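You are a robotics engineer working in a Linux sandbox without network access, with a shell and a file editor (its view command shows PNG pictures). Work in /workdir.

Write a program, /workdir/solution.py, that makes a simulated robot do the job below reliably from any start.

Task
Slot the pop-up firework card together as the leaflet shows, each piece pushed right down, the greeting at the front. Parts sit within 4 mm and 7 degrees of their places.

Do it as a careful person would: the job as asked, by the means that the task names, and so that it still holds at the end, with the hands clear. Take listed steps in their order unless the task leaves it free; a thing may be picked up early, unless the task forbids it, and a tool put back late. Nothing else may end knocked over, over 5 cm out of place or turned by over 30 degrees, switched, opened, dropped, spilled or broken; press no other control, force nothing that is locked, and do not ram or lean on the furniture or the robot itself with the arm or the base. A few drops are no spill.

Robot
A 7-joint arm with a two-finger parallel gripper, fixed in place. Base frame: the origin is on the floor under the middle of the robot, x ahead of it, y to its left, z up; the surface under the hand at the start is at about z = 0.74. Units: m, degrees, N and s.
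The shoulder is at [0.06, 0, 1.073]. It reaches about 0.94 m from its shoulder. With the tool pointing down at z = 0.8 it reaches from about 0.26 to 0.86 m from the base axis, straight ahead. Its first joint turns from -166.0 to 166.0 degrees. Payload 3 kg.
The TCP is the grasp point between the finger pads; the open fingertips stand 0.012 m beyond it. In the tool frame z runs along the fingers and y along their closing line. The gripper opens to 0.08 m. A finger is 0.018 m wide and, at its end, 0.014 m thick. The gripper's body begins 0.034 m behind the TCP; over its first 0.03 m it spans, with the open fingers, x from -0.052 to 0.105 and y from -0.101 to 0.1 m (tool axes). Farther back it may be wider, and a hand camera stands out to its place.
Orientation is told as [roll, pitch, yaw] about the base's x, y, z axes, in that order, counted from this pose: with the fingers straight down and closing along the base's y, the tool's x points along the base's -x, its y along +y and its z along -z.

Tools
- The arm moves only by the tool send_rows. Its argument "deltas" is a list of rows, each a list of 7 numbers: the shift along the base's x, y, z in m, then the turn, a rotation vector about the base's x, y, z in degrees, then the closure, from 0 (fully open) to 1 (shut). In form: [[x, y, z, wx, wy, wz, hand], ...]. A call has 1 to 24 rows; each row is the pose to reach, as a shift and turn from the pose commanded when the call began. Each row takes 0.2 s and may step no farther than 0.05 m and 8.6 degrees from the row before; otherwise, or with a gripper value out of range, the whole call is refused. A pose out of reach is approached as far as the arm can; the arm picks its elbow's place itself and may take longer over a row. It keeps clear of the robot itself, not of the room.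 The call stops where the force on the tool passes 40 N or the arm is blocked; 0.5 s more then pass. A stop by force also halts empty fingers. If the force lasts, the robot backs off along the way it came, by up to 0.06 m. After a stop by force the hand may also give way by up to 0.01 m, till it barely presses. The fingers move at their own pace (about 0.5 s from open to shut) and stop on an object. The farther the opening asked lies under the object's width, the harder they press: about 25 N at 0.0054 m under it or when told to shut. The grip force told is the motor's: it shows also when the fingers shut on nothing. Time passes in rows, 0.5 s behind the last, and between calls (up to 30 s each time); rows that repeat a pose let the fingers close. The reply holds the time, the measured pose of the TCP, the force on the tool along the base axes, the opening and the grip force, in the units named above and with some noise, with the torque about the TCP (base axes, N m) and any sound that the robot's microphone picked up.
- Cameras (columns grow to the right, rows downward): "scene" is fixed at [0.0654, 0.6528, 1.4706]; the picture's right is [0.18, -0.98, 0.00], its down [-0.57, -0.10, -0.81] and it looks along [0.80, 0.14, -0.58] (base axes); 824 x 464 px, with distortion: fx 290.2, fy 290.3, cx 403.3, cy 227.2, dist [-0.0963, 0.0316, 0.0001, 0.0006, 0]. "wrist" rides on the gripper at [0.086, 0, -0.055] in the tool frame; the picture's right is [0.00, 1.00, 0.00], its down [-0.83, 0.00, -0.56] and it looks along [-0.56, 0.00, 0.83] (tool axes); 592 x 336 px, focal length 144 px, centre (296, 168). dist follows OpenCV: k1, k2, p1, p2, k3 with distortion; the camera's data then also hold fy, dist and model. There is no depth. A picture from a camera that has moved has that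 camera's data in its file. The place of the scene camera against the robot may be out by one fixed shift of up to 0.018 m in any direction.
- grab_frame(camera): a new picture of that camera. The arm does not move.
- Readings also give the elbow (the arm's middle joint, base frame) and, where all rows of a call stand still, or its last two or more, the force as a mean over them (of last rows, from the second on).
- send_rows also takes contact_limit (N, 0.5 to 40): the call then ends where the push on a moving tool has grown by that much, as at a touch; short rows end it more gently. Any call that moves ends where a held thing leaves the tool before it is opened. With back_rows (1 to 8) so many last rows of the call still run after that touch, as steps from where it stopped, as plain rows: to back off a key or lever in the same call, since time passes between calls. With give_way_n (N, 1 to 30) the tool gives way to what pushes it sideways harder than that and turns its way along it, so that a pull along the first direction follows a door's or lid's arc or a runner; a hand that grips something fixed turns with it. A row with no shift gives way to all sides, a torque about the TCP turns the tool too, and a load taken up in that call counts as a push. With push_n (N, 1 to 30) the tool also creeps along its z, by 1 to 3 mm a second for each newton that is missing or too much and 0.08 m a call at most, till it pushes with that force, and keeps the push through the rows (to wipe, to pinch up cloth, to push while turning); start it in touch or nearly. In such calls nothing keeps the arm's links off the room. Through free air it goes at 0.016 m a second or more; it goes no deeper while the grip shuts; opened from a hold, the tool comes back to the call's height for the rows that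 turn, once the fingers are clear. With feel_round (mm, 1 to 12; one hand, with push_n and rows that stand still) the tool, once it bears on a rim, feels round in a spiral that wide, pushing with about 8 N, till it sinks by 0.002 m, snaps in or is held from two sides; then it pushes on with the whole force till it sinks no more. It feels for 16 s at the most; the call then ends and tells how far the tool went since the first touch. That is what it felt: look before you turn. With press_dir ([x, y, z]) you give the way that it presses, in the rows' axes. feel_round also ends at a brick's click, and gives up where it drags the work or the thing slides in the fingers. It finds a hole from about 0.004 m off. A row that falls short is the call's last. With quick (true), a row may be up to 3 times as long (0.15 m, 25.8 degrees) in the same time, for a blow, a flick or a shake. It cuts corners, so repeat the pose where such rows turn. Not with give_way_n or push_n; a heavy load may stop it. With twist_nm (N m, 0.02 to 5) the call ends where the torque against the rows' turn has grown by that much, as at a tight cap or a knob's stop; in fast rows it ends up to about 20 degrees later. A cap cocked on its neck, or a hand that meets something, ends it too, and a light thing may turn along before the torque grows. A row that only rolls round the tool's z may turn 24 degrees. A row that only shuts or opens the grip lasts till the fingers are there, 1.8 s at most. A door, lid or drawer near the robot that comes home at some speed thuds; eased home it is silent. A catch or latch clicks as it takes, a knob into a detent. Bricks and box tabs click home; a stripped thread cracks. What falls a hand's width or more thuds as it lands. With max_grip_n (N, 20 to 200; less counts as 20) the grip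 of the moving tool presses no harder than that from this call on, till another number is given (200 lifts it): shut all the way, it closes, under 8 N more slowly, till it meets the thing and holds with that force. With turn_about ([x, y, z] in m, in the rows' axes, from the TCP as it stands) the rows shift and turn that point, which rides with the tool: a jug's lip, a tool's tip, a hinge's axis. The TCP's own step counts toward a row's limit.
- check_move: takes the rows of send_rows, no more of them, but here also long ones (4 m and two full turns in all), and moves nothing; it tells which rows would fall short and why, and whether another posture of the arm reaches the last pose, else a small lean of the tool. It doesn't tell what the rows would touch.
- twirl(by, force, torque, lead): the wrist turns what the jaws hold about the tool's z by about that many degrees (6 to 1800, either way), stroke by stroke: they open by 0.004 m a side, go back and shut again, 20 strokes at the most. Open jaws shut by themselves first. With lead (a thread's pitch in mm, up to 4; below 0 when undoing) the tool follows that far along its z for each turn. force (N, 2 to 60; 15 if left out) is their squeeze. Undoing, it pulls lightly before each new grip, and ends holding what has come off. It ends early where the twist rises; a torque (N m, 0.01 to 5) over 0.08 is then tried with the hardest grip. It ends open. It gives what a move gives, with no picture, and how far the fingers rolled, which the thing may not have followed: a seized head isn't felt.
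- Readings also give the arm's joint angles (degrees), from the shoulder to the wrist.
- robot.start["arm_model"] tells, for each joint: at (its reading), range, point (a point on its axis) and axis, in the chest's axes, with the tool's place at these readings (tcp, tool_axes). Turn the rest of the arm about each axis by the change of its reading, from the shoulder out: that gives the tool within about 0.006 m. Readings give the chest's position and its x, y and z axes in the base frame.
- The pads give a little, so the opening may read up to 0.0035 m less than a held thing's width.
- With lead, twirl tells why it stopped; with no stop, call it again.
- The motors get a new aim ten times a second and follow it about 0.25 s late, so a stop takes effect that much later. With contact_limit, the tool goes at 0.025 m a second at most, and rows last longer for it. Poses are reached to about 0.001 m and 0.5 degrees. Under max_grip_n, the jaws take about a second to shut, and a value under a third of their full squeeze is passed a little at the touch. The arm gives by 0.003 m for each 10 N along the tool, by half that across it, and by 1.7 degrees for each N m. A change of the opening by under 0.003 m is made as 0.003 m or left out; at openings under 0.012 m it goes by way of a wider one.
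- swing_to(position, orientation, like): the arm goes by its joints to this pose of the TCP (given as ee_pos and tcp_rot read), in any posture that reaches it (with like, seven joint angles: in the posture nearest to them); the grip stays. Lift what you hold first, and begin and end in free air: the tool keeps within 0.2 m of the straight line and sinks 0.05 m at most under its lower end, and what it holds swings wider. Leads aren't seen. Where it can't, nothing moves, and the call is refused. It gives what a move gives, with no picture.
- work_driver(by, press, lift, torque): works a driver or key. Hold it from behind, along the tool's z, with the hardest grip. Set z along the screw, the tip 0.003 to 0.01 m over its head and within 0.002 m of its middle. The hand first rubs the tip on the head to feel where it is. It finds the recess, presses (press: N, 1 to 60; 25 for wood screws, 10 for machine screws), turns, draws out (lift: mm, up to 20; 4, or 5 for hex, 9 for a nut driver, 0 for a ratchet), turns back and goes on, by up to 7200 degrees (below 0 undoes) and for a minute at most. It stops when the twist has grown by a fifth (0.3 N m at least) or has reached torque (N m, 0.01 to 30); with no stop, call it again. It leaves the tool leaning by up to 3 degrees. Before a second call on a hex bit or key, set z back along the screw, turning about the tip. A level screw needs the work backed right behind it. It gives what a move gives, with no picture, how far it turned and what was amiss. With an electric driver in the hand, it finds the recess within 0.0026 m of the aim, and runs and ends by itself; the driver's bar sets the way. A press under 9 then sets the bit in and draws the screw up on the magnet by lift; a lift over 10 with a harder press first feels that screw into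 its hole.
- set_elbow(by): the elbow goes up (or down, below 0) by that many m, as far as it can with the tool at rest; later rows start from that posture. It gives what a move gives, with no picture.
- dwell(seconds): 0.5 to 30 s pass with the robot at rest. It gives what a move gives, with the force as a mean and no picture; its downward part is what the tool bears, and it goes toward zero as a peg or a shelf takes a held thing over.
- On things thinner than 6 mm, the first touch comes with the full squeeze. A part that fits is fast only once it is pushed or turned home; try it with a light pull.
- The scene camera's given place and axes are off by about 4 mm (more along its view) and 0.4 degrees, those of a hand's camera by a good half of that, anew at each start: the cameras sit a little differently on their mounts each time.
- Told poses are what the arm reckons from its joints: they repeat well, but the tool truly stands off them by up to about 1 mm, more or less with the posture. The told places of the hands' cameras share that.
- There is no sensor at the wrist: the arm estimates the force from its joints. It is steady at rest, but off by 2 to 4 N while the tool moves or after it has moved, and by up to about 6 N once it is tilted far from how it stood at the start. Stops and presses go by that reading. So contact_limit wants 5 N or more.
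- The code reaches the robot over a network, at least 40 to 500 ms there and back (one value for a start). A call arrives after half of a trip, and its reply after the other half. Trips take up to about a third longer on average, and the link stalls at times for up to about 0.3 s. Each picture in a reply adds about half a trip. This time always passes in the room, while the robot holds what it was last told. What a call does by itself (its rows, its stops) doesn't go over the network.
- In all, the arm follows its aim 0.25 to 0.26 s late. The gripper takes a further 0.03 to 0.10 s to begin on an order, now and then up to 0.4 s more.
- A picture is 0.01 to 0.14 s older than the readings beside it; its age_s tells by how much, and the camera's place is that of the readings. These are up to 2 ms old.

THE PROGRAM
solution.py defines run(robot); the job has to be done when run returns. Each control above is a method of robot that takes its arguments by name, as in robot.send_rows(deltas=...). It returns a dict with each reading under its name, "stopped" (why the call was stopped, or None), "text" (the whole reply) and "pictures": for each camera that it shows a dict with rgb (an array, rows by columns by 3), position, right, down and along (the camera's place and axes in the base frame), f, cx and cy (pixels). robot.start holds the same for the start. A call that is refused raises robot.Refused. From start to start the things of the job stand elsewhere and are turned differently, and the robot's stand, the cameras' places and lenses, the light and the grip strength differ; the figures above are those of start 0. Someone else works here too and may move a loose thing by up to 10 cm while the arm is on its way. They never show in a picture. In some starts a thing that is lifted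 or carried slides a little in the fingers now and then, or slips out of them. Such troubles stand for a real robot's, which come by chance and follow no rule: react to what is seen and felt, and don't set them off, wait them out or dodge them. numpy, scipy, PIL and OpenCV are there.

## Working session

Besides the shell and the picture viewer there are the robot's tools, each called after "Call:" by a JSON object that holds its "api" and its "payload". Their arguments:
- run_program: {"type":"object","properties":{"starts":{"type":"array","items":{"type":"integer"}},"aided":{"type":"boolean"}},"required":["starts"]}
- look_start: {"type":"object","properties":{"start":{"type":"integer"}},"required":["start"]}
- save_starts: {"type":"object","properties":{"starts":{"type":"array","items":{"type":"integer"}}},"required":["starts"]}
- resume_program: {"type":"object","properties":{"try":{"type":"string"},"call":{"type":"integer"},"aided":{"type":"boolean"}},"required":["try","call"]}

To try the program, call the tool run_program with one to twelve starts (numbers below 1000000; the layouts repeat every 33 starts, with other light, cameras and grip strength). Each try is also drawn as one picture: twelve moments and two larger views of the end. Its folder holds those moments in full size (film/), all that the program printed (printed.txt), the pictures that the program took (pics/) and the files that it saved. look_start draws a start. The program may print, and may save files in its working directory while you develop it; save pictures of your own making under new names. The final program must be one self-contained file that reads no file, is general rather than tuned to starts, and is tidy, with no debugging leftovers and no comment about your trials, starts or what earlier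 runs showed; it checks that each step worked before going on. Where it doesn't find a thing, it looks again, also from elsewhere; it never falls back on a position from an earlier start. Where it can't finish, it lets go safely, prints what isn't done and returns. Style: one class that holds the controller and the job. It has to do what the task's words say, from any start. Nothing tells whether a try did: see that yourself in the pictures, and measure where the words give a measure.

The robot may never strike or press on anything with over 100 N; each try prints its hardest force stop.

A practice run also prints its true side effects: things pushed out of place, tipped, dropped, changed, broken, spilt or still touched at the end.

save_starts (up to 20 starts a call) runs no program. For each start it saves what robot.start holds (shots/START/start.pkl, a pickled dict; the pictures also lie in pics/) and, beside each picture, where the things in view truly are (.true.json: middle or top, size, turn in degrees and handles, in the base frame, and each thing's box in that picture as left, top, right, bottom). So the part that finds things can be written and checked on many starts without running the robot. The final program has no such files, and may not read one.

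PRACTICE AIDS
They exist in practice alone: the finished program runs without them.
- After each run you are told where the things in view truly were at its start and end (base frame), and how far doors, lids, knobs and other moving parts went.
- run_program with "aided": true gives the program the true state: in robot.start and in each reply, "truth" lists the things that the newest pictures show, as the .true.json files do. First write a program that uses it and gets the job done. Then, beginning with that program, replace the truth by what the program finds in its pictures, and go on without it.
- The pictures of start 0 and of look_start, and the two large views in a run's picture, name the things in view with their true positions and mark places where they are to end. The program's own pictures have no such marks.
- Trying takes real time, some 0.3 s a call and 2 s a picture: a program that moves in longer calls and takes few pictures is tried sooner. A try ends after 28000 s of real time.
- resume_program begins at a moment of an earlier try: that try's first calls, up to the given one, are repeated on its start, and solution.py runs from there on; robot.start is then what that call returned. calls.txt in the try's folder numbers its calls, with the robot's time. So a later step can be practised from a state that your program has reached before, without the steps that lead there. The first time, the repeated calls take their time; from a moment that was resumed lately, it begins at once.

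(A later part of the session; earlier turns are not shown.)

```bash
cd /workdir; sed -n 1,420p core.py
```

```text
"""Slots the pop-up firework card together, guided by the wrist camera and by touch.

A pose on the table is (x, y, yaw). In a thing's own frame x points to the right, y to the back
and z up from the table. The hand's frame is the base frame turned with the tool, at the TCP.
"""
import itertools
from functools import partial
from types import SimpleNamespace as Record

import cv2
import numpy as np
from scipy.spatial import ConvexHull, cKDTree
from scipy.spatial.transform import Rotation

MM = 1e-3
UP = np.array([0.0, 0.0, 1.0])
TABLE = 0.74
REACH = 0.78
CLEAR = 0.945
WIDE = 0.08
BODY = 34 * MM

# The leaflet's rows from front to back: name, height in mm, colours from left to right.
LEAFLET = (("short", 63.5, ("pink", "yellow", "teal")),
           ("medium", 89.5, ("yellow", "teal", "pink")),
           ("tall", 115.5, ("teal", "pink", "yellow")))
# For each colour its hue and the least saturation that sets it off from wood and grey.
TINTS = {"pink": (340, 0.15), "yellow": (44, 0.42), "teal": (178, 0.06)}
HEAD = 17.5 * MM
JOINT = 16 * MM * UP
# Free places left of the cut-out board, where a fallen piece is laid flat and where it is stood up.
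LAY, STAND = np.array([-190, -100, 0]) * MM, np.array([-125, -95, 0]) * MM


def heading(yaw):
    return np.array([np.cos(np.radians(yaw)), np.sin(np.radians(yaw)), 0.0])


def wrap(angle, period=360):
    return (angle + period / 2) % period - period / 2


def turned(angles):
    return Rotation.from_euler("xyz", angles, degrees=True)


def to_world(pose, points):
    axes = np.array([heading(pose[2]), heading(pose[2] + 90), UP])
    return np.asarray(points, float) @ axes + [pose[0], pose[1], TABLE]


def to_local(pose, points):
    axes = np.array([heading(pose[2]), heading(pose[2] + 90), UP])
    return (np.asarray(points, float) - [pose[0], pose[1], TABLE]) @ axes.T


def box(x, y, length, width, low, high):
    """The two corners, in m, of a box whose middle, size and heights are in mm."""
    return np.array([[x - length / 2, y - width / 2, low], [x + length / 2, y + width / 2, high]]) * MM


def edge_points(boxes, spacing=3 * MM):
    """Points along the edges of boxes: place, direction, and the way out of the box."""
    found = []
    for corners, axis, (i, j) in itertools.product(boxes, range(3), np.ndindex(2, 2)):
        a, b = (axis + 1) % 3, (axis + 2) % 3
        low, high = corners[0, axis] + 2 * MM, corners[1, axis] - 2 * MM
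        for t in np.linspace(low, high, int(max(high - low, 0) / spacing + 0.99)):
            row = np.zeros((3, 3))
            row[0, [axis, a, b]] = t, corners[i, a], corners[j, b]
            row[1, axis] = 1
            row[2, [a, b]] = 2 * i - 1, 2 * j - 1
            found.append(row)
    return np.array(found)


def blocked(starts, end, boxes):
    """Which of the straight lines from starts to end pass through one of the boxes."""
    step = np.where(np.abs(end - starts) < 1e-9, 1e-9, end - starts)
    t = (np.asarray(boxes)[None] - starts[:, None, None]) / step[:, None, None]
    enter, leave = t.min(2).max(2), t.max(2).min(2)
    return ((leave > np.maximum(enter, 0)) & (enter < 1)).any(1)


def distance(pose, corners, points):
    """The least level distance from a box to the points, negative where one lies inside it."""
    local = to_local(pose, points).reshape(-1, 3)[:, :2]
    out = np.maximum(corners[0, :2] - local, local - corners[1, :2])
    return np.min(np.linalg.norm(np.maximum(out, 0), axis=1) + np.minimum(out.max(1), 0), initial=1.0)


def outline(thing, pose):
    low, high = thing.boxes[0]
    t = np.linspace(0, 1, 12)[:, None]
    corners = np.array([low, [high[0], low[1], 0], [high[0], high[1], 0], [low[0], high[1], 0]])
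    return to_world(pose, np.vstack([a + t * (b - a) for a, b in zip(corners, np.roll(corners, 1, 0))]))


def hand_room(tcp, yaw, tops):
    """The level distance from the gripper's body and camera to the tops that stand as high as they do."""
    tops = tops[tops[:, 2] > tcp[2] + BODY - 6 * MM]
    return min(distance([*tcp[:2], yaw], part, tops) for part in (box(0, 0, 104, 202, 0, 0), box(-81, 0, 58, 110, 0, 0)))


def hand_points(width, slack=6):
    """Points that fill the hand and the way of its fingers, as they close by slack on a thing of this width, in mm."""
    parts = [(box(0, 0, 104, 202, 34, 74), 8), (box(-81, 0, 58, 110, 34, 74), 8)]
    for side, (thickness, low, high) in itertools.product((-1, 1), ((14 + slack, -12, 6), (24 + slack, 6, 34))):
        parts.append((box(0, side * (width + thickness) / 2, 18, thickness, low, high), 5))
    ticks = [[np.linspace(a, b, int((b - a) / (step * MM)) + 2) for a, b in corners.T] for corners, step in parts]
    return np.vstack([np.stack(np.meshgrid(*axes), -1).reshape(-1, 3) for axes in ticks])


def sunk(points, blocks, margin=1.5 * MM):
    """How far points have to rise to clear the table and these boxes, each of which comes with its pose."""
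    depths = [TABLE - points[:, 2].min()]
    for pose, (low, high) in blocks:
        local = to_local(pose, points)
        over = ((local[:, :2] > low[:2] - margin) & (local[:, :2] < high[:2] + margin)).all(1)
        depths.append(high[2] - local[over, 2].min(initial=1.0))
    return max(depths)


def sample(image, pixels, method=cv2.INTER_CUBIC):
    pixels = np.asarray(pixels, np.float32)
    flat = pixels.reshape(len(pixels), -1, 2)
    values = cv2.remap(image, flat, None, method, borderMode=cv2.BORDER_REPLICATE)
    return values.reshape(pixels.shape[:-1] + image.shape[2:])


def make_view(picture, gap):
    """A wrist picture, balanced on the grey of the room, with its slopes in linear light."""
    rgb = picture["rgb"].astype(np.float32)
    room = rgb[:210].reshape(-1, 3)
    room = room[room.sum(1) > 0.6 * np.median(room.sum(1))]
    warmth = (room[:, 0] - room[:, 2]) / room.sum(1)
    rgb = rgb / np.median(room[warmth <= np.percentile(warmth, 40)], 0)
    tones = cv2.GaussianBlur(cv2.cvtColor(rgb ** 2.2 / 2.2, cv2.COLOR_RGB2YCrCb), (0, 0), 0.6)
    return Record(rgb=rgb, light=cv2.GaussianBlur(rgb.mean(2), (0, 0), 2) + 0.1, slopes=np.gradient(tones, axis=(1, 0)),
                  gap=gap, f=picture["f"], centre=np.array([picture["cx"], picture["cy"]]) - 0.5,
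                  place=np.array(picture["position"], float),
                  axes=np.array([picture["right"], picture["down"], picture["along"]], float))


def camera(view, mount):
    """The camera's place and axes; mount is its shift and turn from where it is told to sit."""
    return view.place + mount[:3] @ view.axes, Rotation.from_rotvec(mount[3:], degrees=True).as_matrix().T @ view.axes


def project(view, mount, points):
    place, axes = camera(view, mount)
    local = (points - place) @ axes.T
    return view.centre + view.f * local[..., :2] / np.maximum(local[..., 2:], 1e-3)


def in_sight(view, pixels):
    """Which pixels lie in the picture and are not covered by the gripper."""
    u, v = np.abs(pixels[..., 0] - view.centre[0]), pixels[..., 1] - view.centre[1]
    finger = (v > 36) & (u > 690 * view.gap - 5) & (u < 28 + 790 * view.gap + (v - 36) * (0.5 + 5.3 * view.gap))
    return (u < view.centre[0] - 5) & (v > 5 - view.centre[1]) & (v < 118) & ~finger


def wood(rgb):
    return np.clip(((rgb[..., 0] - rgb[..., 2]) / (rgb.sum(-1) + 0.3) - 0.05) / 0.03, -1, 1)


def navy(rgb):
    return np.clip(np.minimum((0.55 - rgb[..., :2].mean(-1)) / 0.15, (rgb[..., 2] - rgb[..., 0] + 0.05) / 0.05), -1, 1)


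def cream(rgb, width):
    """Whitish strips, less than so many pixels wide, that are brighter than what lies to either side."""
    red, blue = rgb[..., 0], rgb[..., 2]
    crest = cv2.morphologyEx(blue, cv2.MORPH_TOPHAT, cv2.getStructuringElement(cv2.MORPH_ELLIPSE, (width, width)))
    return np.tanh(crest / 0.22) * np.clip((0.27 - np.abs(blue / (np.abs(red) + 0.01) - 0.97)) / 0.12, 0, 1)


def dark(rgb):
    return np.clip((0.75 - rgb[..., :2].min(-1)) / 0.3, 0, 1)


def tinted(rgb, colour):
    hue, saturation, value = np.moveaxis(cv2.cvtColor(np.maximum(rgb, 0), cv2.COLOR_RGB2HSV), -1, 0)
    middle, least = TINTS[colour]
    return (np.clip((35 - np.abs(wrap(hue - middle))) / 15, 0, 1) * np.clip((saturation - least) / 0.18, 0, 1)
            * np.clip((value - 0.1) / 0.1, 0, 1))


def visible_edges(view, mount, thing, pose, rough):
    """The edge points of a thing that this view shows, with their pixels and outward normals."""
    place, along, out = np.moveaxis(thing.edges, 1, 0)
    eye = to_local(pose, camera(view, mount)[0])
    lifted = place + 0.3 * MM * out * np.where(place[:, 2:] < 1e-6, [1, 1, -1], 1)
    pixels = project(view, mount, to_world(pose, place))
    tangent = project(view, mount, to_world(pose, place + MM * along)) - pixels
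    length = np.linalg.norm(tangent, axis=1)
    normal = tangent[:, ::-1] * [1, -1] / np.maximum(length, 1e-9)[:, None]
    outward = project(view, mount, to_world(pose, place + 0.1 * MM * out)) - pixels
    normal *= np.where((outward * normal).sum(1) < 0, -1, 1)[:, None]
    faces = ((eye - place) * out > 0).sum(1)
    creases = len(thing.boxes) > 1 and not rough
    keep = in_sight(view, pixels) & ~blocked(lifted, eye, thing.boxes) & (length > 0.1) & ((faces == 1) | (creases & (faces == 2)))
    if rough:
        keep &= place[:, 2] <= thing.boxes[0][1, 2]
        keep &= (np.abs(place[:, :2]) > thing.boxes[0][1, :2] - MM).any(1)
    place, pixels, normal = place[keep], pixels[keep], normal[keep]
    keep = np.ones(len(place), bool)
    if creases and len(place):
        i, j = cKDTree(pixels).query_pairs(3.5, output_type="ndarray").T
        apart = np.abs(((pixels[i] - pixels[j]) * normal[i]).sum(1))
        crowded = (np.abs((normal[i] * normal[j]).sum(1)) > 0.9) & (apart > 0.3) & (apart < 2.5)
        keep[i[crowded]] = keep[j[crowded]] = False
    return place[keep], pixels[keep], normal[keep]


def find_edges(view, pixels, normal, reach, material=None):
    """For each point the offset along its normal to the best step in the picture, and that step's height.

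    With a material, the step sought is the one where that material ends.
    """
    steps = np.arange(-reach, reach + 0.01, 0.25)
    line = pixels[:, None] + steps[:, None] * normal[:, None]
    if material:
        inner, outer = (material(sample(view.rgb, line + side * normal[:, None])) for side in (-1.5, 1.5))
        height = 0.1 * cv2.GaussianBlur(np.maximum(inner - outer, 0), (13, 1), 3)
    else:
        slope = sum(sample(view.slopes[k], line) * normal[:, None, k:k + 1] for k in (0, 1))
        height = np.linalg.norm(slope, axis=2) / sample(view.light, pixels)[:, None]
    peak = (height[:, 1:-1] >= height[:, :-2]) & (height[:, 1:-1] > height[:, 2:])
    best = np.argmax(peak * height[:, 1:-1] * np.exp(-(steps[1:-1] / reach) ** 2), 1)
    rows = np.arange(len(best))
    a, b, c = (height[rows, best + k] for k in range(3))
    return steps[best + 1] + 0.125 * np.clip((a - c) / np.minimum(a - 2 * b + c, -1e-9), -1, 1), b * peak[rows, best]


def fit(thing, pose, views, mount, rough=(), fine=(4, 2.5, 1.5, 1.5), calibrate=False):
    """Moves a thing until its edges lie on those of the views; gives pose, mount and the share of edges found."""
    x = np.r_[pose, mount]
    free = 9 if calibrate else 3
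    scale = np.array([MM, MM, 0.3, MM, MM, MM, 0.2, 0.2, 0.2])[:free]
    prior = np.array([0.01, 0.01, 0.01, 0.1, 0.1, 0.1, 0.25, 0.25, 0.25])[:free]
    share = 0.0
    for reach, material in [(r, thing.material) for r in rough] + [(r, None) for r in fine]:
        matches, height = [], []
        for view in views:
            place, pixels, normal = visible_edges(view, x[3:], thing, x[:3], material is not None)
            if len(place):
                offset, step = find_edges(view, pixels, normal, reach, material)
                matches.append((view, place, pixels + offset[:, None] * normal, normal))
                height.extend(step)
        if len(height) < 60:
            return x[:3], x[3:], 0.0

        def misses(x):
            return np.concatenate([((project(view, x[3:], to_world(x[:3], place)) - seen) * normal).sum(1)
                                   for view, place, seen, normal in matches])

        height = np.array(height)
        slopes = np.array([misses(x + np.pad(step, (0, 9 - free))) - misses(x) for step in np.diag(scale)]).T
        for _ in range(5):
            miss = misses(x)
            weight = height ** 2 / (height ** 2 + 0.05 ** 2) / (1 + (miss / (0.25 * reach)) ** 2) ** 2
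            pull = prior * np.r_[0, 0, 0, x[3:free] / scale[3:]]
            x[:free] -= scale * np.linalg.solve(slopes.T @ (slopes * weight[:, None]) + np.diag(prior),
                                                slopes.T @ (weight * miss) + pull)
        share = float(np.mean((np.abs(misses(x)) < 0.6) & (height > 0.02)))
    return x[:3], x[3:], share


def search(thing, views, mount, centre, radius, cell=4 * MM):
    """The likeliest places and yaws of a thing, judged by its material in a plan of the table."""
    size = thing.boxes[0][1]
    ticks = np.arange(-radius - 0.2, radius + 0.2, cell)
    x, y = np.meshgrid(ticks + centre[0], ticks + centre[1])
    total, seen = np.zeros(x.shape), np.zeros(x.shape)
    for view in views:
        pixels = project(view, mount, np.dstack([x, y, np.full(x.shape, TABLE + min(size[2], 0.025))]))
        shown = in_sight(view, pixels)
        total += shown * thing.material(sample(view.rgb, pixels))
        seen += shown
    plan = np.float32(total / np.maximum(seen, 1))
    dx, dy = np.meshgrid(*[np.arange(-48, 49) * cell] * 2)
    yaws, scores = np.arange(0, 180, 5), []
    for yaw in yaws:
        c, s = heading(yaw)[:2]
        beyond = np.maximum(np.abs(dx * c + dy * s) - size[0], np.abs(dy * c - dx * s) - size[1])
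        inside, rim, ring = beyond < 0, (beyond < 0) & (beyond > -0.016), (beyond > 0) & (beyond < 0.02)
        scores.append(cv2.filter2D(plan, -1, np.float32(inside / inside.sum() + rim / rim.sum() - 2 * ring / ring.sum()) / 4))
    best, turn = np.max(scores, 0), np.argmax(scores, 0)
    best[np.hypot(x - centre[0], y - centre[1]) > radius] = -1
    poses = []
    while len(poses) < 4 and best.max() > 0.3:
        i = np.unravel_index(np.argmax(best), best.shape)
        poses.append(np.array([x[i], y[i], yaws[turn[i]]]))
        best[np.hypot(x - x[i], y - y[i]) < 0.08] = -1
    return poses


def overlap(view, mount, mask, points, outward):
    """How well sets of contour points part a mask's inside from its outside, from -1 to 1."""
    inner, outer = (project(view, mount, points + side * outward) for side in (-1, 1))
    return np.mean((sample(mask, inner) - sample(mask, outer)) * in_sight(view, inner), -1)


def find_top(views, mount, pose, place, piece, span=12):
    """How well the top of an upright piece shows near where it should, and how far off it is along x and y."""
    shifts = np.array([(x, y, 0) for x, y in itertools.product(np.arange(-span, span + 0.1, 0.75), repeat=2)]) * MM
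    points, outward = np.moveaxis(piece.contour[piece.contour[:, 0, 2] > piece.height - 1.8 * HEAD], 1, 0)
    points = to_world(pose, place + shifts[:, None] + points)
    outward = outward @ [heading(pose[2]), heading(pose[2] + 90), UP]
    scores = []
    for view in views:
        eye = to_local(pose, camera(view, mount)[0]) - place - piece.height * UP
        shown = in_sight(view, project(view, mount, points)).mean()
        if abs(eye[1]) > 0.35 * np.linalg.norm(eye) and shown > 0.6:
            mask = cv2.GaussianBlur(piece.material(view.rgb), (0, 0), 0.7)
            scores.append(np.mean([overlap(view, mount, mask, points, r * MM * outward) for r in (2, 3.8)], 0) / shown)
    score = np.mean(scores, 0) if scores else np.zeros(len(shifts))
    weight = np.exp((score - score.max()) / 0.02)
    return score.max(), weight @ shifts / weight.sum()


def faces_of(pose, corners):
    """The four sides and the top of a box, as polygons."""
    (a, b, low), (c, d, high) = corners
    ring = [(a, b), (c, b), (c, d), (a, d)]
    sides = [[(*p, low), (*q, low), (*q, high), (*p, high)] for p, q in zip(ring, ring[1:] + ring)]
    return [to_world(pose, face) for face in sides + [[(*p, high) for p in ring]]]


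def clues(view, mount, material, faces, rim):
    """Two pictures: where a material shows that the known faces don't account for, and how far off it would still be seen.

    Each face is a flat polygon, and comes with whether it may itself show that material.
    """
    place, axes = camera(view, mount)
    depth, alike = np.ones(view.rgb.shape[:2], np.float32), np.zeros(view.rgb.shape[:2], np.uint8)
    for corners, same in faces:
        v, u = np.nonzero(cv2.fillPoly(np.zeros_like(alike), [np.int32(8 * project(view, mount, corners))], 1, shift=3))
        normal = np.linalg.svd(corners - corners.mean(0))[2][2]
        rays = np.c_[(np.c_[u, v] - view.centre) / view.f, np.ones(len(u))] @ axes
        far = np.abs((corners[0] - place) @ normal) / np.maximum(np.abs(rays @ normal), 1e-6)
        far = np.minimum(far, ((corners - place) @ axes[2]).max())
        alike[v, u] = np.where(far < depth[v, u], same, alike[v, u])
        depth[v, u] = np.minimum(far, depth[v, u])
    free = in_sight(view, np.dstack(np.mgrid[:len(depth), :len(depth[0])][::-1])) & (cv2.dilate(alike, np.ones((rim, rim))) == 0)
    return cv2.GaussianBlur(material(view.rgb) * free, (0, 0), 0.7), depth * free


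def find_loose(views, mount, sign, centre, faces):
    """Searches near a centre for the sign of a fallen piece, among the known faces of all other things.

    Gives how well it shows, the place of the piece's foot and its rotation.
    """
    def evidence(places, turns, bands):
        axes = turns.as_matrix().transpose(0, 2, 1)
        points, outward = places[:, None] + (sign.contour[:, 0] - sign.pivot) @ axes, sign.contour[:, 1] @ axes
        total, weight = 0, 0
        for view, (mask, depth) in zip(views, pictures):
            eye, (_, _, along) = camera(view, mount)
            facing = np.abs(((places - eye) * axes[:, 1 + sign.upright]).sum(1)) / np.linalg.norm(places - eye, axis=1)
            for band in bands:
                inner, outer = (project(view, mount, points + side * band * MM * outward) for side in (-1, 1))
                seen = sample(depth, inner, cv2.INTER_NEAREST) > (points - eye) @ along - 8 * MM
                seen = seen * np.minimum(facing / 0.35, 1)[:, None] / len(bands)
                total, weight = total + np.mean(seen * (sample(mask, inner) - sample(mask, outer)), 1), weight + seen.mean(1)
        low = points[..., 2].min(1) - sign.upright * sign.pivot[2] - TABLE
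        odd = 10 * np.maximum(-low, 0) + 5 * np.maximum(low - 0.055, 0) + 0.3 * np.maximum(-axes[:, 2, 2] - 0.7, 0)
        return (total - 0.1 * weight) / len(views) - odd, total / (weight + 0.2 * len(views)) - odd

    random = np.random.default_rng(0)
    pictures = [clues(view, mount, sign.material, faces, 5 - 2 * sign.upright) for view in views]
    grid = np.mgrid[-120:120:4, -120:120:4, 2:130:4].reshape(3, 60, -1).transpose(1, 2, 0) * MM + [*centre[:2], TABLE]
    shown = [sample(cv2.GaussianBlur(mask, (0, 0), 2.5 - sign.upright), project(view, mount, grid))
             for view, (mask, _) in zip(views, pictures)]
    solid = np.maximum(np.sort(shown, 0)[1:].mean(0).ravel(), 1e-3) ** 5
    places = random.choice(grid.reshape(-1, 3), 9000, p=solid / solid.sum())
    angles, play = random.uniform(-180, 180, places.shape), np.array([2, 2, 6]) * sign.play
    angles[:3000, :2], angles[3000:6000, :2] = (0, 0), (90, 0)
    if sign.upright:
        angles, play = random.normal(size=places.shape) ** 3 * [0, 5, 1000], np.array([0, 0.7, 0.7])
    turns = turned(angles)
    best, _ = evidence(places, turns, sign.bands[:1])
    for count, rounds, spread, bands in ((300, 16, 5, sign.bands[:1]), (40, 40, 2.5, sign.bands[1:2]), (10, 100, 1, sign.bands[1:])):
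        keep = np.argsort(-best)[:count]
        places, turns = places[keep], turns[keep]
        for _ in range(rounds):
            parents = np.tile(np.arange(count), 7)
            steps = spread * random.uniform(0.1, 1, (7 * count, 1)) ** 2 * random.normal(size=(7 * count, 6))
            steps[-count:] = random.normal(size=(count, 1)) * [26, 0, 0, 0, 0, 0] if sign.upright else [0, 0, 0, 0, 180 / play[1], 0]
            steps[:count] = 0
            places = places[parents] + turns[parents].apply(steps[:, :3] * MM)
            turns = turns[parents] * Rotation.from_rotvec(steps[:, 3:] * play, degrees=True)
            best, clarity = evidence(places, turns, bands)
            keep = np.argmax(best.reshape(7, count), 0) * count + np.arange(count)
            places, turns, best, clarity = places[keep], turns[keep], best[keep], clarity[keep]
    i = np.argmax(best)
    return clarity[i], places[i] - turns[i].apply(sign.pivot), turns[i]


def find_slide(view, mount, tcp, angles, piece, foot):
    """How a held piece has moved in the fingers: forward, up, and its pitch about the TCP in degrees.

    The camera sees the piece edge-on, as a light or dark strip whose two ends tell this.
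    """
    def ends(slide):
        moved = turned((0, slide[2], 0)).apply(piece.ends + foot) + [slide[0], 0, slide[1]]
        return project(view, mount, tcp + turned(angles).apply(moved))

    def solve(spread, seen):
        slide, used = np.zeros(3), slice(2 - len(seen), 2)
        for _ in range(3):
            slopes = np.array([(ends(slide + 0.1 * step) - ends(slide))[used] @ way * 10 for step in np.diag(spread)]).T
            miss = (seen - ends(slide)[used]) @ way + slopes @ (slide / spread)
            slide = spread * (slopes.T @ np.linalg.solve(slopes @ slopes.T + 0.3 ** 2 * np.eye(len(seen)), miss))
        return slide

    def end(guess, outward, reach):
        for span, material in ((reach, lambda rgb: shade * np.log(np.abs(rgb.mean(-1)) + 0.05)), (1.5, None)):
            guess = guess + find_edges(view, guess[None], outward[None], span, material)[0] * outward
```

```bash
cd /workdir; sed -n 420,860p core.py
```

```text
            guess = guess + find_edges(view, guess[None], outward[None], span, material)[0] * outward
        return guess

    shade = -1 if piece.material is dark else 1
    doubt = 1 if piece.lost is None else 3
    loose, firm = np.array([0.5 * doubt * MM, 5 * MM, 2.0]), doubt * np.array([0.4 * MM, 0.35 * MM, 0.2])
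    bottom, top = ends([0, -4 * MM, 0])
    way = (top - bottom) / np.linalg.norm(top - bottom)
    top = end(top, way, 18)
    bottom = end(ends(solve(loose * [1, 1, 0.1], np.array([top])))[0], -way, 5)
    slide = solve(loose, np.array([bottom, top]))
    return slide if slide[1] < -1.5 * MM or abs(slide[2] * foot[2]) > 0.09 else solve(firm, np.array([bottom, top]))


def in_hand(tcp, axes, point, up):
    """Where a point of a gripped piece lies in the hand's frame, and the hand's pitch at which its up is upright."""
    point, up = axes.inv().apply([point - tcp, up])
    return point * [1, 0, 1], -np.degrees(np.arctan2(up[0], up[2]))


def make_thing(name, material, boxes, handle=None):
    """A thing on the table. handle is where along y it may be pinched, and how wide it is there, in mm."""
    return Record(name=name, material=material, boxes=boxes, edges=edge_points(boxes), handle=handle, pose=None)


def make_contour(corners, spacing=6):
    """Points and outward normals along an upright polygon, whose corners (x, z) are in mm and go round clockwise."""
    corners, contour = np.insert(corners, 1, 0, axis=1), []
    for a, b in zip(corners, np.roll(corners, -1, 0)):
        length = np.linalg.norm(b - a)
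        contour += [((a + t * (b - a)) * MM, np.cross(b - a, [0, 1, 0]) / length)
                    for count in [round(length / spacing)] for t in (np.arange(count) + 0.5) / max(count, 1)]
    return np.array(contour)


def make_piece(name, material, holder, home, slot, size, depth, turn=180, lean=0):
    """A flat piece; lengths in mm. depth is that of the grip under its top, turn the hand's yaw on holder and base.

    From the middle of its foot are told: its ends, the corners between which the camera sees it in the fingers;
    its holds (x, z, the axis along which the fingers close, width); and its signs, the outlines by which it is found.
    """
    width, height = size
    holds, signs = [(0, height - depth - 4, 1, 3)], []
    if height < 35:
        notches = [(x + side * 2.2, z) for x in (-39, -13, 13, 39) for side, z in ((-1, 28), (-1, 16), (1, 16), (1, 28))]
        hooks = [(x + side * 2, z) for x in (61, -61) for side, z in ((1, 0), (1, 12), (-1, 12), (-1, 0))]
        corners = [(-68.5, 0), (-68.5, 28), *notches, (68.5, 28), (68.5, 0), *hooks]
        ends = [corners[0], (-9, height)]
        holds += [(x, 14, 2, 28) for x in (0, -26, 26, -52, 52)]
        teeth = np.reshape([x for x, z in corners if z == 28], (-1, 2))
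        crest = np.vstack([make_contour([(a, -1.4), (a, 1.4), (b, 1.4), (b, -1.4)], 4) for a, b in teeth])
        crest = crest[..., [0, 2, 1]] * [[1], [0.6]] + [height * MM * UP, np.zeros(3)]
        signs = [Record(contour=crest, material=partial(material, width=5), pivot=height * MM * UP, upright=True,
                        bands=(3.8, 3.8, 2), play=1)]
        material = partial(material, width=31)
    elif width > 35:
        notches = [(x + side * 2.2, z) for x in (40, 0, -40) for side, z in ((1, 0), (1, 16), (-1, 16), (-1, 0))]
        corners = [(-width / 2, 0), (-width / 2, height), (width / 2, height), (width / 2, 0), *notches]
        ends = [corners[0], corners[2]]
    else:
        half = [(11, 0), (11, 24), (3.5, 24)] + [16.2 * heading(a)[:2] + [0, height - 17.5] for a in range(-78, 90, 24)]
        corners = [(-x, z) for x, z in half] + half[::-1]
        ends = [corners[0], (-8.75, height - 2.35)]
        waists = [(height - 42, 7)] * (height > 80) + [(height - 17.5, 35), (12, 22)]
        holds += [(0, z, 0, across) for z, across in waists] + [(0, z, 1, 3) for z, _ in waists]
    contour = make_contour(corners)
    signs.append(Record(contour=contour, material=material, pivot=(height / 2 if width > 35 else height - 17.5) * MM * UP, upright=False,
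                        bands=(12 if height > 130 else 3.8, 3.8, 2), play=0.5 if width > 35 else 1))
    return Record(name=name, material=material, holder=holder, home=np.r_[home, 9] * MM, slot=np.array(slot) * MM, turn=turn,
                  width=width * MM, height=height * MM, depth=depth * MM, ends=np.insert(ends, 1, 0, axis=1) * MM,
                  corners=np.insert(corners, 1, 0, axis=1) * MM, contour=contour, signs=signs, holds=holds, lean=lean, placed=False, lost=None)


class CardBuilder:
    """Moves the arm, keeps track of the things on the table and builds the card."""

    def __init__(self, robot):
        self.robot, self.state = robot, robot.start
        self.shoulder = np.array(robot.start["chest position"]) + [0.06, 0, 0]
        self.opening, self.mount, self.held, self.foot = WIDE, np.zeros(6), None, np.zeros(3)
        self.base = make_thing("base", navy, [box(0, 0, 133, 125, 0, 50)])
        self.board = make_thing("cut-out board", wood, [box(0, 0, 210, 220, 0, 9)] + [
            box(x, y, 34, 16, 9, 23) for x in (-66, 0, 66) for y in (-75, 0, 75)], (-75, 34))
        self.rack = make_thing("strut board", wood, [box(0, 0, 190, 250, 0, 9), box(0, 85, 133, 16, 9, 23)] + [
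            box(x, -40, 16, 148.5, 9, 23) for x in (-60, 0, 60)], (-85, 16))
        self.struts = [make_piece(f"{side} strut", cream, self.rack, (60 * i, -40), (40 * i, 0.6, 22), (137, 28), -1, 90)
                       for side, i in (("left", -1), ("middle", 0), ("right", 1))]
        self.cutouts = [make_piece(f"{size} {colour} cut-out", partial(tinted, colour=colour), self.board,
                                   (66 * (i - 1), 75 * (row - 1)), (40 * (i - 1), 26 * row - 38.4, 26), (35, height), 5, lean=3 * (row > 0))
                        for row, (size, height, colours) in enumerate(LEAFLET) for i, colour in enumerate(colours)]
        self.backdrop = make_piece("backdrop", dark, self.rack, (0, 85), (0, 39.6, 26), (121, 138), 8)
        self.pieces = self.struts + self.cutouts + [self.backdrop]

    # The arm

    @property
    def tcp(self):
        return np.array(self.state["ee_pos"], float)

    @property
    def angles(self):
        return np.array(self.state["tcp_rot"], float)

    def azimuth(self, point):
        return np.degrees(np.arctan2(point[1] - self.shoulder[1], point[0] - self.shoulder[0]))

    def radius(self, point):
        return np.hypot(point[0] - self.shoulder[0], point[1] - self.shoulder[1])

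    def wrist_turn(self, point, yaw):
        """The hand's yaw against the arm's plane, counted through the middle of the wrist's range."""
        return 45 + wrap(yaw - self.azimuth(point) - 45)

    def send(self, rows, **limits):
        rows = [[float(value) for value in (*row, 1 - self.opening / WIDE)] for row in rows]
        self.state = self.robot.send_rows(deltas=rows, **limits)
        if self.held and self.state["finger_gap"] < 1.2 * MM:
            piece, self.held = self.held, None
            piece.lost = self.tcp
            raise LookupError(f"the {piece.name} slipped out of the fingers")
        return not self.state["stopped"]

    def path_to(self, goal, angles, step, turn):
        """The places and rotations, step by step, of the straight way to a pose from the measured one."""
        goal, angles, start, first = np.array(goal, float), np.array(angles, float), self.tcp, self.angles
        angles[2] = self.azimuth(goal) + self.wrist_turn(goal, angles[2])
        first[2] = self.azimuth(start) + self.wrist_turn(start, first[2])
        count = int(max(np.linalg.norm(goal - start) / step, np.abs(angles - first).sum() / turn)) + 1
        return [(start + t * (goal - start), turned(first + t * (angles - first))) for t in np.linspace(0, 1, count + 1)]

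    def calls_to(self, goal, angles, step, turn):
        """The rows of that way, call by call."""
        path = self.path_to(goal, angles, step, turn)
        return [[(*(p - path[i][0]), *(r * path[i][1].inv()).as_rotvec(degrees=True)) for p, r in path[i + 1:i + 23]]
                for i in range(0, len(path) - 1, 22)]

    def reaches(self, goal, angles):
        rows = np.array([(*row, 0.5) for row in self.calls_to(goal, angles, 0.1, 25)[0]])
        for last, turn in zip(rows[:, 3:6], rows[1:, 3:6]):
            if last @ turn < 0:
                turn *= 1 - 360 / np.linalg.norm(turn)
        return "would fall short" not in self.robot.check_move(deltas=rows.tolist())["text"]

    def move(self, goal, angles, step=0.035, turn=7.0, **limits):
        done = all(self.send(rows, **limits) for rows in self.calls_to(goal, angles, step, turn))
        return done and np.linalg.norm(self.tcp - goal) < 5 * MM

    def go(self, goal, angles, **pace):
        if not self.move(goal, angles, **pace):
            raise RuntimeError(f"the hand did not get to {np.round(goal, 3)}: {self.state['stopped'] or 'out of reach'}")

    def nudge(self, shift, rows=1, **limits):
        return self.send([(*(np.asarray(shift) * (i + 1) / rows), 0, 0, 0) for i in range(rows)], **limits)

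    def fingers(self, opening):
        self.opening = opening
        self.send([np.zeros(6)] * 3)
        return self.state["finger_gap"]

    def pinch(self, width):
        """Shuts the fingers in steps on a thing that stands firm, so that they don't strike it."""
        for opening in (width + 7 * MM, width + 3.5 * MM, width + 0.3 * MM):
            self.fingers(opening)
        return self.fingers(0) > width / 2

    def rise(self, height):
        if height > self.tcp[2] + 2 * MM:
            self.go([*self.tcp[:2], height], self.angles)

    def travel(self, goal, angles, height=CLEAR):
        """Goes up, across at a height that clears everything on the table, and down."""
        if np.linalg.norm(self.tcp[:2] - goal[:2]) > 8 * MM or abs(wrap(self.angles[2] - angles[2])) > 5:
            self.rise(height)
            self.go([*goal[:2], max(height, goal[2])], angles)
        if abs(self.tcp[2] - goal[2]) > 2 * MM or np.linalg.norm(self.tcp[:2] - goal[:2]) > 1 * MM:
            self.go(goal, angles)

    # Looking

    def look(self):
        return make_view(self.robot.grab_frame(camera="wrist")["pictures"]["wrist"], self.state["finger_gap"])

    def look_at(self, point, yaw, back, height):
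        """A view from behind a point along this yaw, with the hand turned as near to it as the wrist allows."""
        eye = np.r_[point[:2], height] - (back + 0.086) * heading(yaw)
        yaw = self.azimuth(eye) + np.clip(self.wrist_turn(eye, yaw), -90, 180)
        goal = eye + 0.086 * heading(yaw)
        goal -= max(self.radius(goal) - REACH + 0.03, 0) * heading(self.azimuth(goal))
        self.travel(goal, (0, 0, yaw), min(CLEAR, max(height, self.tcp[2])) if self.held is None else CLEAR)
        return self.look()

    def locate(self, thing, views, centre, radius):
        """Searches the views for a thing; a known one keeps the nearest of the yaws in which it looks alike."""
        fits = []
        for guess in search(thing, views, self.mount, centre, radius):
            guess = fit(thing, guess, views, self.mount, rough=(14, 10, 6), fine=())[0]
            fits += [fit(thing, guess + [0, 0, turn], views, self.mount, rough=(8, 4), calibrate=not self.mount.any())
                     for turn in range(0, 360 if thing is self.rack else 180, 90)]
        pose, _, share = max(fits, key=lambda result: result[2], default=(None, None, 0))
        if share < (0.7 if thing is self.base else 0.55):
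            return False
        if thing.pose is not None and thing is not self.rack:
            pose[2] = thing.pose[2] + wrap(pose[2] - thing.pose[2], 180)
        thing.pose = pose
        return True

    def track(self, thing, view, steady=2 * MM):
        """Updates a thing's pose from a near view, and tells whether it still stood where it was thought to."""
        pose, _, share = fit(thing, thing.pose, [view], self.mount)
        if share < 0.9:
            other, _, more = fit(thing, thing.pose, [view], self.mount, rough=(12, 8, 4))
            pose, share = (other, more) if more > share + 0.08 else (pose, share)
        shift = np.abs(outline(thing, pose) - outline(thing, thing.pose)).max()
        if share > (0.35 if thing is self.base else 0.55) and shift < 12 * MM:
            thing.pose = pose
            return shift < steady
        self.rise(CLEAR + (self.held.height if self.held else 0) * 0.7)
        self.find_again(thing)
        return False

    def find_again(self, thing):
        views = [self.look()]
        for turn in (0, 70, -50, None):
            if self.locate(thing, views, thing.pose, 0.2):
                return
            if turn is not None:
                views.append(self.look_at(thing.pose, self.azimuth(thing.pose) + turn, 0.1, 1.03))
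        raise RuntimeError(f"the {thing.name} is no longer to be seen")

    def survey(self):
        """Finds the base, calibrates the camera on it, and then finds the boards."""
        first, views = self.azimuth(self.tcp), []
        for azimuth in (first, first / 2 + 10, 20, 45, -10, 70, 30):
            views = views[-1:] + [self.look_at(self.shoulder + 0.47 * heading(azimuth), azimuth, 0, 1.05)]
            if len(views) > 1 and self.locate(self.base, views, self.shoulder + 0.35 * heading(azimuth), 0.55):
                views = self.calibrate()
                if views:
                    break
        else:
            raise RuntimeError("the base is nowhere to be seen")
        for thing in (self.board, self.rack):
            for turn in (60, -60, 0, None):
                if self.locate(thing, views, self.base.pose, 0.5):
                    break
                if turn is None:
                    raise RuntimeError(f"the {thing.name} is nowhere to be seen")
                views = views[-2:] + [self.look_at(self.base.pose, self.azimuth(self.base.pose) + turn, 0.03, 1.03)]

    def calibrate(self):
        """Turns the hand above the base at two heights and solves for how the camera sits on its mount."""
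        pose, mount, views = self.base.pose, self.mount, []
        for height, turns in ((0.98, (-90, 0, 90, 180)), (0.88, (180, 90, 0, -90))):
            views += [self.look_at(self.base.pose, self.azimuth(pose) + turn, 0, height) for turn in turns]
            pose, mount, share = fit(self.base, pose, views, mount, fine=(6, 4, 2.5, 1.5, 1.5), calibrate=True)
            if share < 0.85:
                return []
        self.base.pose, self.mount = pose, mount
        return views[:4]

    def greeting(self, side):
        """How much brighter than its ends the middle of the base's front (-1) or back (1) wall is, through its print."""
        for _ in range(3):
            view = self.look_at(self.base.pose, self.base.pose[2] - 90 * side, 0.09, 0.92)
            if self.track(self.base, view):
                break
        x, z = np.meshgrid(np.linspace(-0.055, 0.055, 110), np.linspace(0.022, 0.03, 9))
        wall = to_world(self.base.pose, np.dstack([x, np.full(x.shape, 0.0625 * side), z]))
        red = sample(view.rgb, project(view, self.mount, wall))[..., 0] + 0.02
        return red[np.abs(x) < 0.028].mean() / red[np.abs(x) > 0.036].mean()

    def read_colours(self):
        """Finds which end of the cut-out board is its front, and which colour stands in which pocket."""
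        views = []
        for turn in (-20, 25, 0):
            views.append(self.look_at(self.board.pose, self.azimuth(self.board.pose) + turn, 0.17, 0.97))
            if not self.track(self.board, views[-1], 8 * MM):
                views = []
            readings = []
            for half in (0, 180):
                pose, homes, scores = self.board.pose + [0, 0, half], [], []
                for row in (self.cutouts[i:i + 3] for i in (0, 3, 6)):
                    pockets = [np.r_[x * MM, row[0].home[1:]] for x in (-66, 0, 66)]
                    match = [[find_top(views, self.mount, pose, pocket, piece, 4.5)[0] for pocket in pockets] for piece in row]
                    order = max(itertools.permutations(range(3)), key=lambda o: sum(m[k] for m, k in zip(match, o)))
                    homes += [pockets[k] for k in order]
                    scores += [m[k] for m, k in zip(match, order)]
                readings.append((min(scores), pose, homes))
            score, pose, homes = max(readings, key=lambda reading: reading[0])
            if score > 0.25:
                self.board.pose = pose
                for piece, home in zip(self.cutouts, homes):
                    piece.home = home
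                return
        raise RuntimeError("the nine cut-outs are not all to be seen on their board")

    # Making room

    def grip_point(self, piece, pose, place):
        return to_world(pose, place + (piece.height - piece.depth) * UP)

    def where(self, piece):
        return (self.base.pose, piece.slot) if piece.placed else (piece.holder.pose, piece.home)

    def tops(self, pieces):
        """Points along the top edges of these pieces, where they now stand."""
        points = [np.zeros((0, 3))]
        for piece in pieces:
            pose, place = self.where(piece)
            points.append(to_world(pose, place + piece.height * UP + np.linspace(-0.5, 0.5, 7)[:, None] * piece.width * heading(piece.turn)))
        return np.vstack(points)

    def on_table(self, point):
        """How far a point lies inside the area that the things covered at first."""
        return -np.max(self.hull[:, :2] @ point[:2] + self.hull[:, 2])

    def handle(self, holder):
        return np.array([0, holder.handle[0], 25]) * MM

    def holder_spot(self, pieces, base):
        """The nearest pose of their board that brings these pieces within reach and leaves the base room."""
        holder = pieces[0].holder
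        now = holder.pose
        beyond = max(self.radius(to_world(now, piece.home)) for piece in pieces) - REACH
        if beyond <= 0:
            return now
        card = np.vstack([self.tops([p for p in self.cutouts if p.placed]), outline(self.base, self.base.pose) + 50 * MM * UP])
        options = []
        for way, turn, extra in itertools.product(range(-60, 61, 10), (0, -10, 10), (4 * MM, 10 * MM, 20 * MM)):
            shift = -(beyond / np.cos(np.radians(way)) + extra) * heading(self.azimuth(to_world(now, pieces[-1].home)) + way)
            pose = now + [*shift[:2], turn]
            if max(self.radius(to_world(pose, piece.home)) for piece in pieces) < REACH:
                room = self.on_table(pose) - 15 * MM
                if base is not None:
                    room = min([room, hand_room(to_world(pose, self.handle(holder)), pose[2] + 90, card)] + [
                        distance(now + t * (pose - now), holder.boxes[0], outline(self.base, base)) for t in (0.5, 1)])
                options.append((min(room, 20 * MM) - 0.2 * np.linalg.norm(shift) - abs(turn) * 0.3 * MM, room, pose))
        _, room, pose = max(options, key=lambda option: option[0], default=(0, -1, now))
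        if room < 2 * MM and base is not None:
            raise RuntimeError(f"there is no room to bring the {pieces[0].name} within reach")
        return pose

    def base_spot(self, yaw):
        """The pose near the base's own that leaves the hand and the boards the most room."""
        now, later = self.base.pose, self.holder_spot([self.backdrop], None)
        first = self.tops(self.cutouts + [self.backdrop])
        options = []
        for x, y in itertools.product(np.arange(-45, 46, 5) * MM, np.arange(-45, 11, 5) * MM):
            pose = np.r_[(now + x * heading(yaw) + y * heading(yaw + 90))[:2], yaw]
            middle = to_world(pose, [0, 0, 0])
            rooms = [distance(thing.pose, thing.boxes[0], middle) - 85 * MM for thing in (self.board, self.rack)]
            rooms += [distance(later, self.rack.boxes[0], outline(self.base, pose)), REACH - 0.03 - self.radius(pose),
                      self.on_table(pose) - min(self.on_table(now) - 20 * MM, 45 * MM), 68 * MM - np.hypot(x, y)]
            rooms += [hand_room(self.grip_point(piece, pose, piece.slot), yaw + piece.turn, first)
                      for piece in self.struts[::2] + self.cutouts[:3:2]]
            options.append((min(min(rooms), 25 * MM) - 0.15 * np.hypot(x, y), pose))
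        return max(options, key=lambda option: option[0])[1]

    def slide(self, thing, spot, turn, width, goal, lift):
        """Pinches a thing at a spot of its own frame and takes it along the table to a new pose."""
        opening = width + 17 * MM
        self.fingers(opening)
        for _ in range(4):
            start = thing.pose
            self.travel(to_world(start, spot + 0.11 * UP), (0, 0, start[2] + turn))
            if self.track(thing, self.look()):
                break
            if np.abs(outline(thing, thing.pose) - outline(thing, start)).max() > 10 * MM:
                return
        start = thing.pose
        self.go(to_world(start, spot + 0.035 * UP), (0, 0, start[2] + turn))
        if self.move(to_world(start, spot), (0, 0, start[2] + turn), step=5 * MM, contact_limit=8) and self.pinch(width):
            change = np.r_[goal[:2] - start[:2], wrap(goal[2] - start[2])]
            count = int(max(np.linalg.norm(change[:2]) / (6 * MM), abs(change[2]) / 4)) + 1
            path = [(start, lift)] + [(start + change * (i + 1) / count, lift) for i in range(count)] + [(start + change, 0)]
            origin, yaw = to_world(start, spot), start[2]
            for i in range(0, len(path), 20):
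                part = [(to_world(pose, spot + height * UP), pose[2]) for pose, height in path[i:i + 20]]
                if not self.send([(*(point - origin), 0, 0, angle - yaw) for point, angle in part], contact_limit=15):
                    break
                origin, yaw = part[-1]
            yaw = start[2] + wrap(self.angles[2] - turn - start[2])
            thing.pose = np.r_[(self.tcp - to_world([0, 0, yaw], spot))[:2], yaw]
        self.fingers(opening)
        self.go(self.tcp + 0.03 * UP, self.angles, step=0.01)
        self.rise(TABLE + spot[2] + 0.11)
        self.track(thing, self.look())

    def face_front(self):
        """Turns the base, stroke by stroke, until its greeting faces the way the cut-outs do."""
        front, back = self.greeting(-1), self.greeting(1)
        if back > front:
            self.base.pose[2] += 180
        goal = self.base_spot(self.board.pose[2])
        behind = self.base.pose[:2] @ heading(goal[2] + 90)[:2] + 0.165
        for _ in range(8):
            now = self.base.pose
            left = wrap(goal[2] - now[2])
            if abs(left) < 8 and np.linalg.norm(goal[:2] - now[:2]) < 8 * MM:
                break
            fence = [to_world([0, 0, goal[2]], [x, behind, 0.15]) for x in np.arange(-1, 1, 0.02)]
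            tops = np.vstack([self.tops(self.cutouts + [self.backdrop]), fence])
            strokes = []
            for wall, side, share in itertools.product(range(0, 360, 90), (90, -90), (1, 0.8, 0.6, 0.45, 0.3, 0)):
                spot = (61 if wall % 180 else 65) * MM * heading(wall) + 20 * MM * heading(wall + 90) * (wall % 180 > 0) + 44 * MM * UP
                end = np.r_[goal[:2], now[2] + share * left]
                path = [now + t * (end - now) for t in np.linspace(0, 1, 9)]
                wrist = [self.wrist_turn(to_world(pose, spot), pose[2] + wall + side) for pose in path]
                if -95 < min(wrist) and max(wrist) < 185 and np.abs(np.diff(wrist)).max() < 90:
                    room = min(min(hand_room(to_world(pose, spot), pose[2] + wall + side, tops),
                                   REACH + 0.01 - self.radius(to_world(pose, spot))) for pose in path)
                    gain = share * abs(left) + 1000 * np.linalg.norm(goal[:2] - now[:2])
                    if room > 3 * MM and gain > 6:
                        strokes.append((min(room, 15 * MM) / MM * 8 + gain + room / MM * 0.1, spot, wall + side, end))
            if not strokes:
                break
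            _, spot, turn, end = max(strokes, key=lambda stroke: stroke[0])
            self.slide(self.base, spot, turn, 3 * MM, end, 2 * MM)
        if abs(wrap(goal[2] - self.base.pose[2])) > 25 or self.greeting(-1) < 1.2:
            raise RuntimeError("the greeting could not be brought to the front")

    def shift(self, holder, plan):
        """Draws a board along the table until it stands where the plan wants it."""
        for _ in range(3):
            goal = plan()
            if np.abs(outline(holder, goal) - outline(holder, holder.pose)).max() < 4 * MM:
                return
            self.slide(holder, self.handle(holder), 90, holder.handle[1] * MM, goal, 0)

    # Building

    def take(self, piece):
        """Picks a piece from its holder, and gives the place of its foot in the hand's frame."""
        holder, opening = piece.holder, 20 * MM
        row = [p for p in self.pieces if p.height == piece.height and not p.placed]
        for _ in range(6):
            self.shift(holder, lambda: self.holder_spot(row, self.base.pose))
            self.fingers(opening)
            point = self.grip_point(piece, holder.pose, piece.home)
            self.travel(np.r_[point[:2], max(point[2] + 0.045, 0.89)], (0, 0, holder.pose[2] + piece.turn))
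            if not self.track(holder, self.look()):
                continue
```

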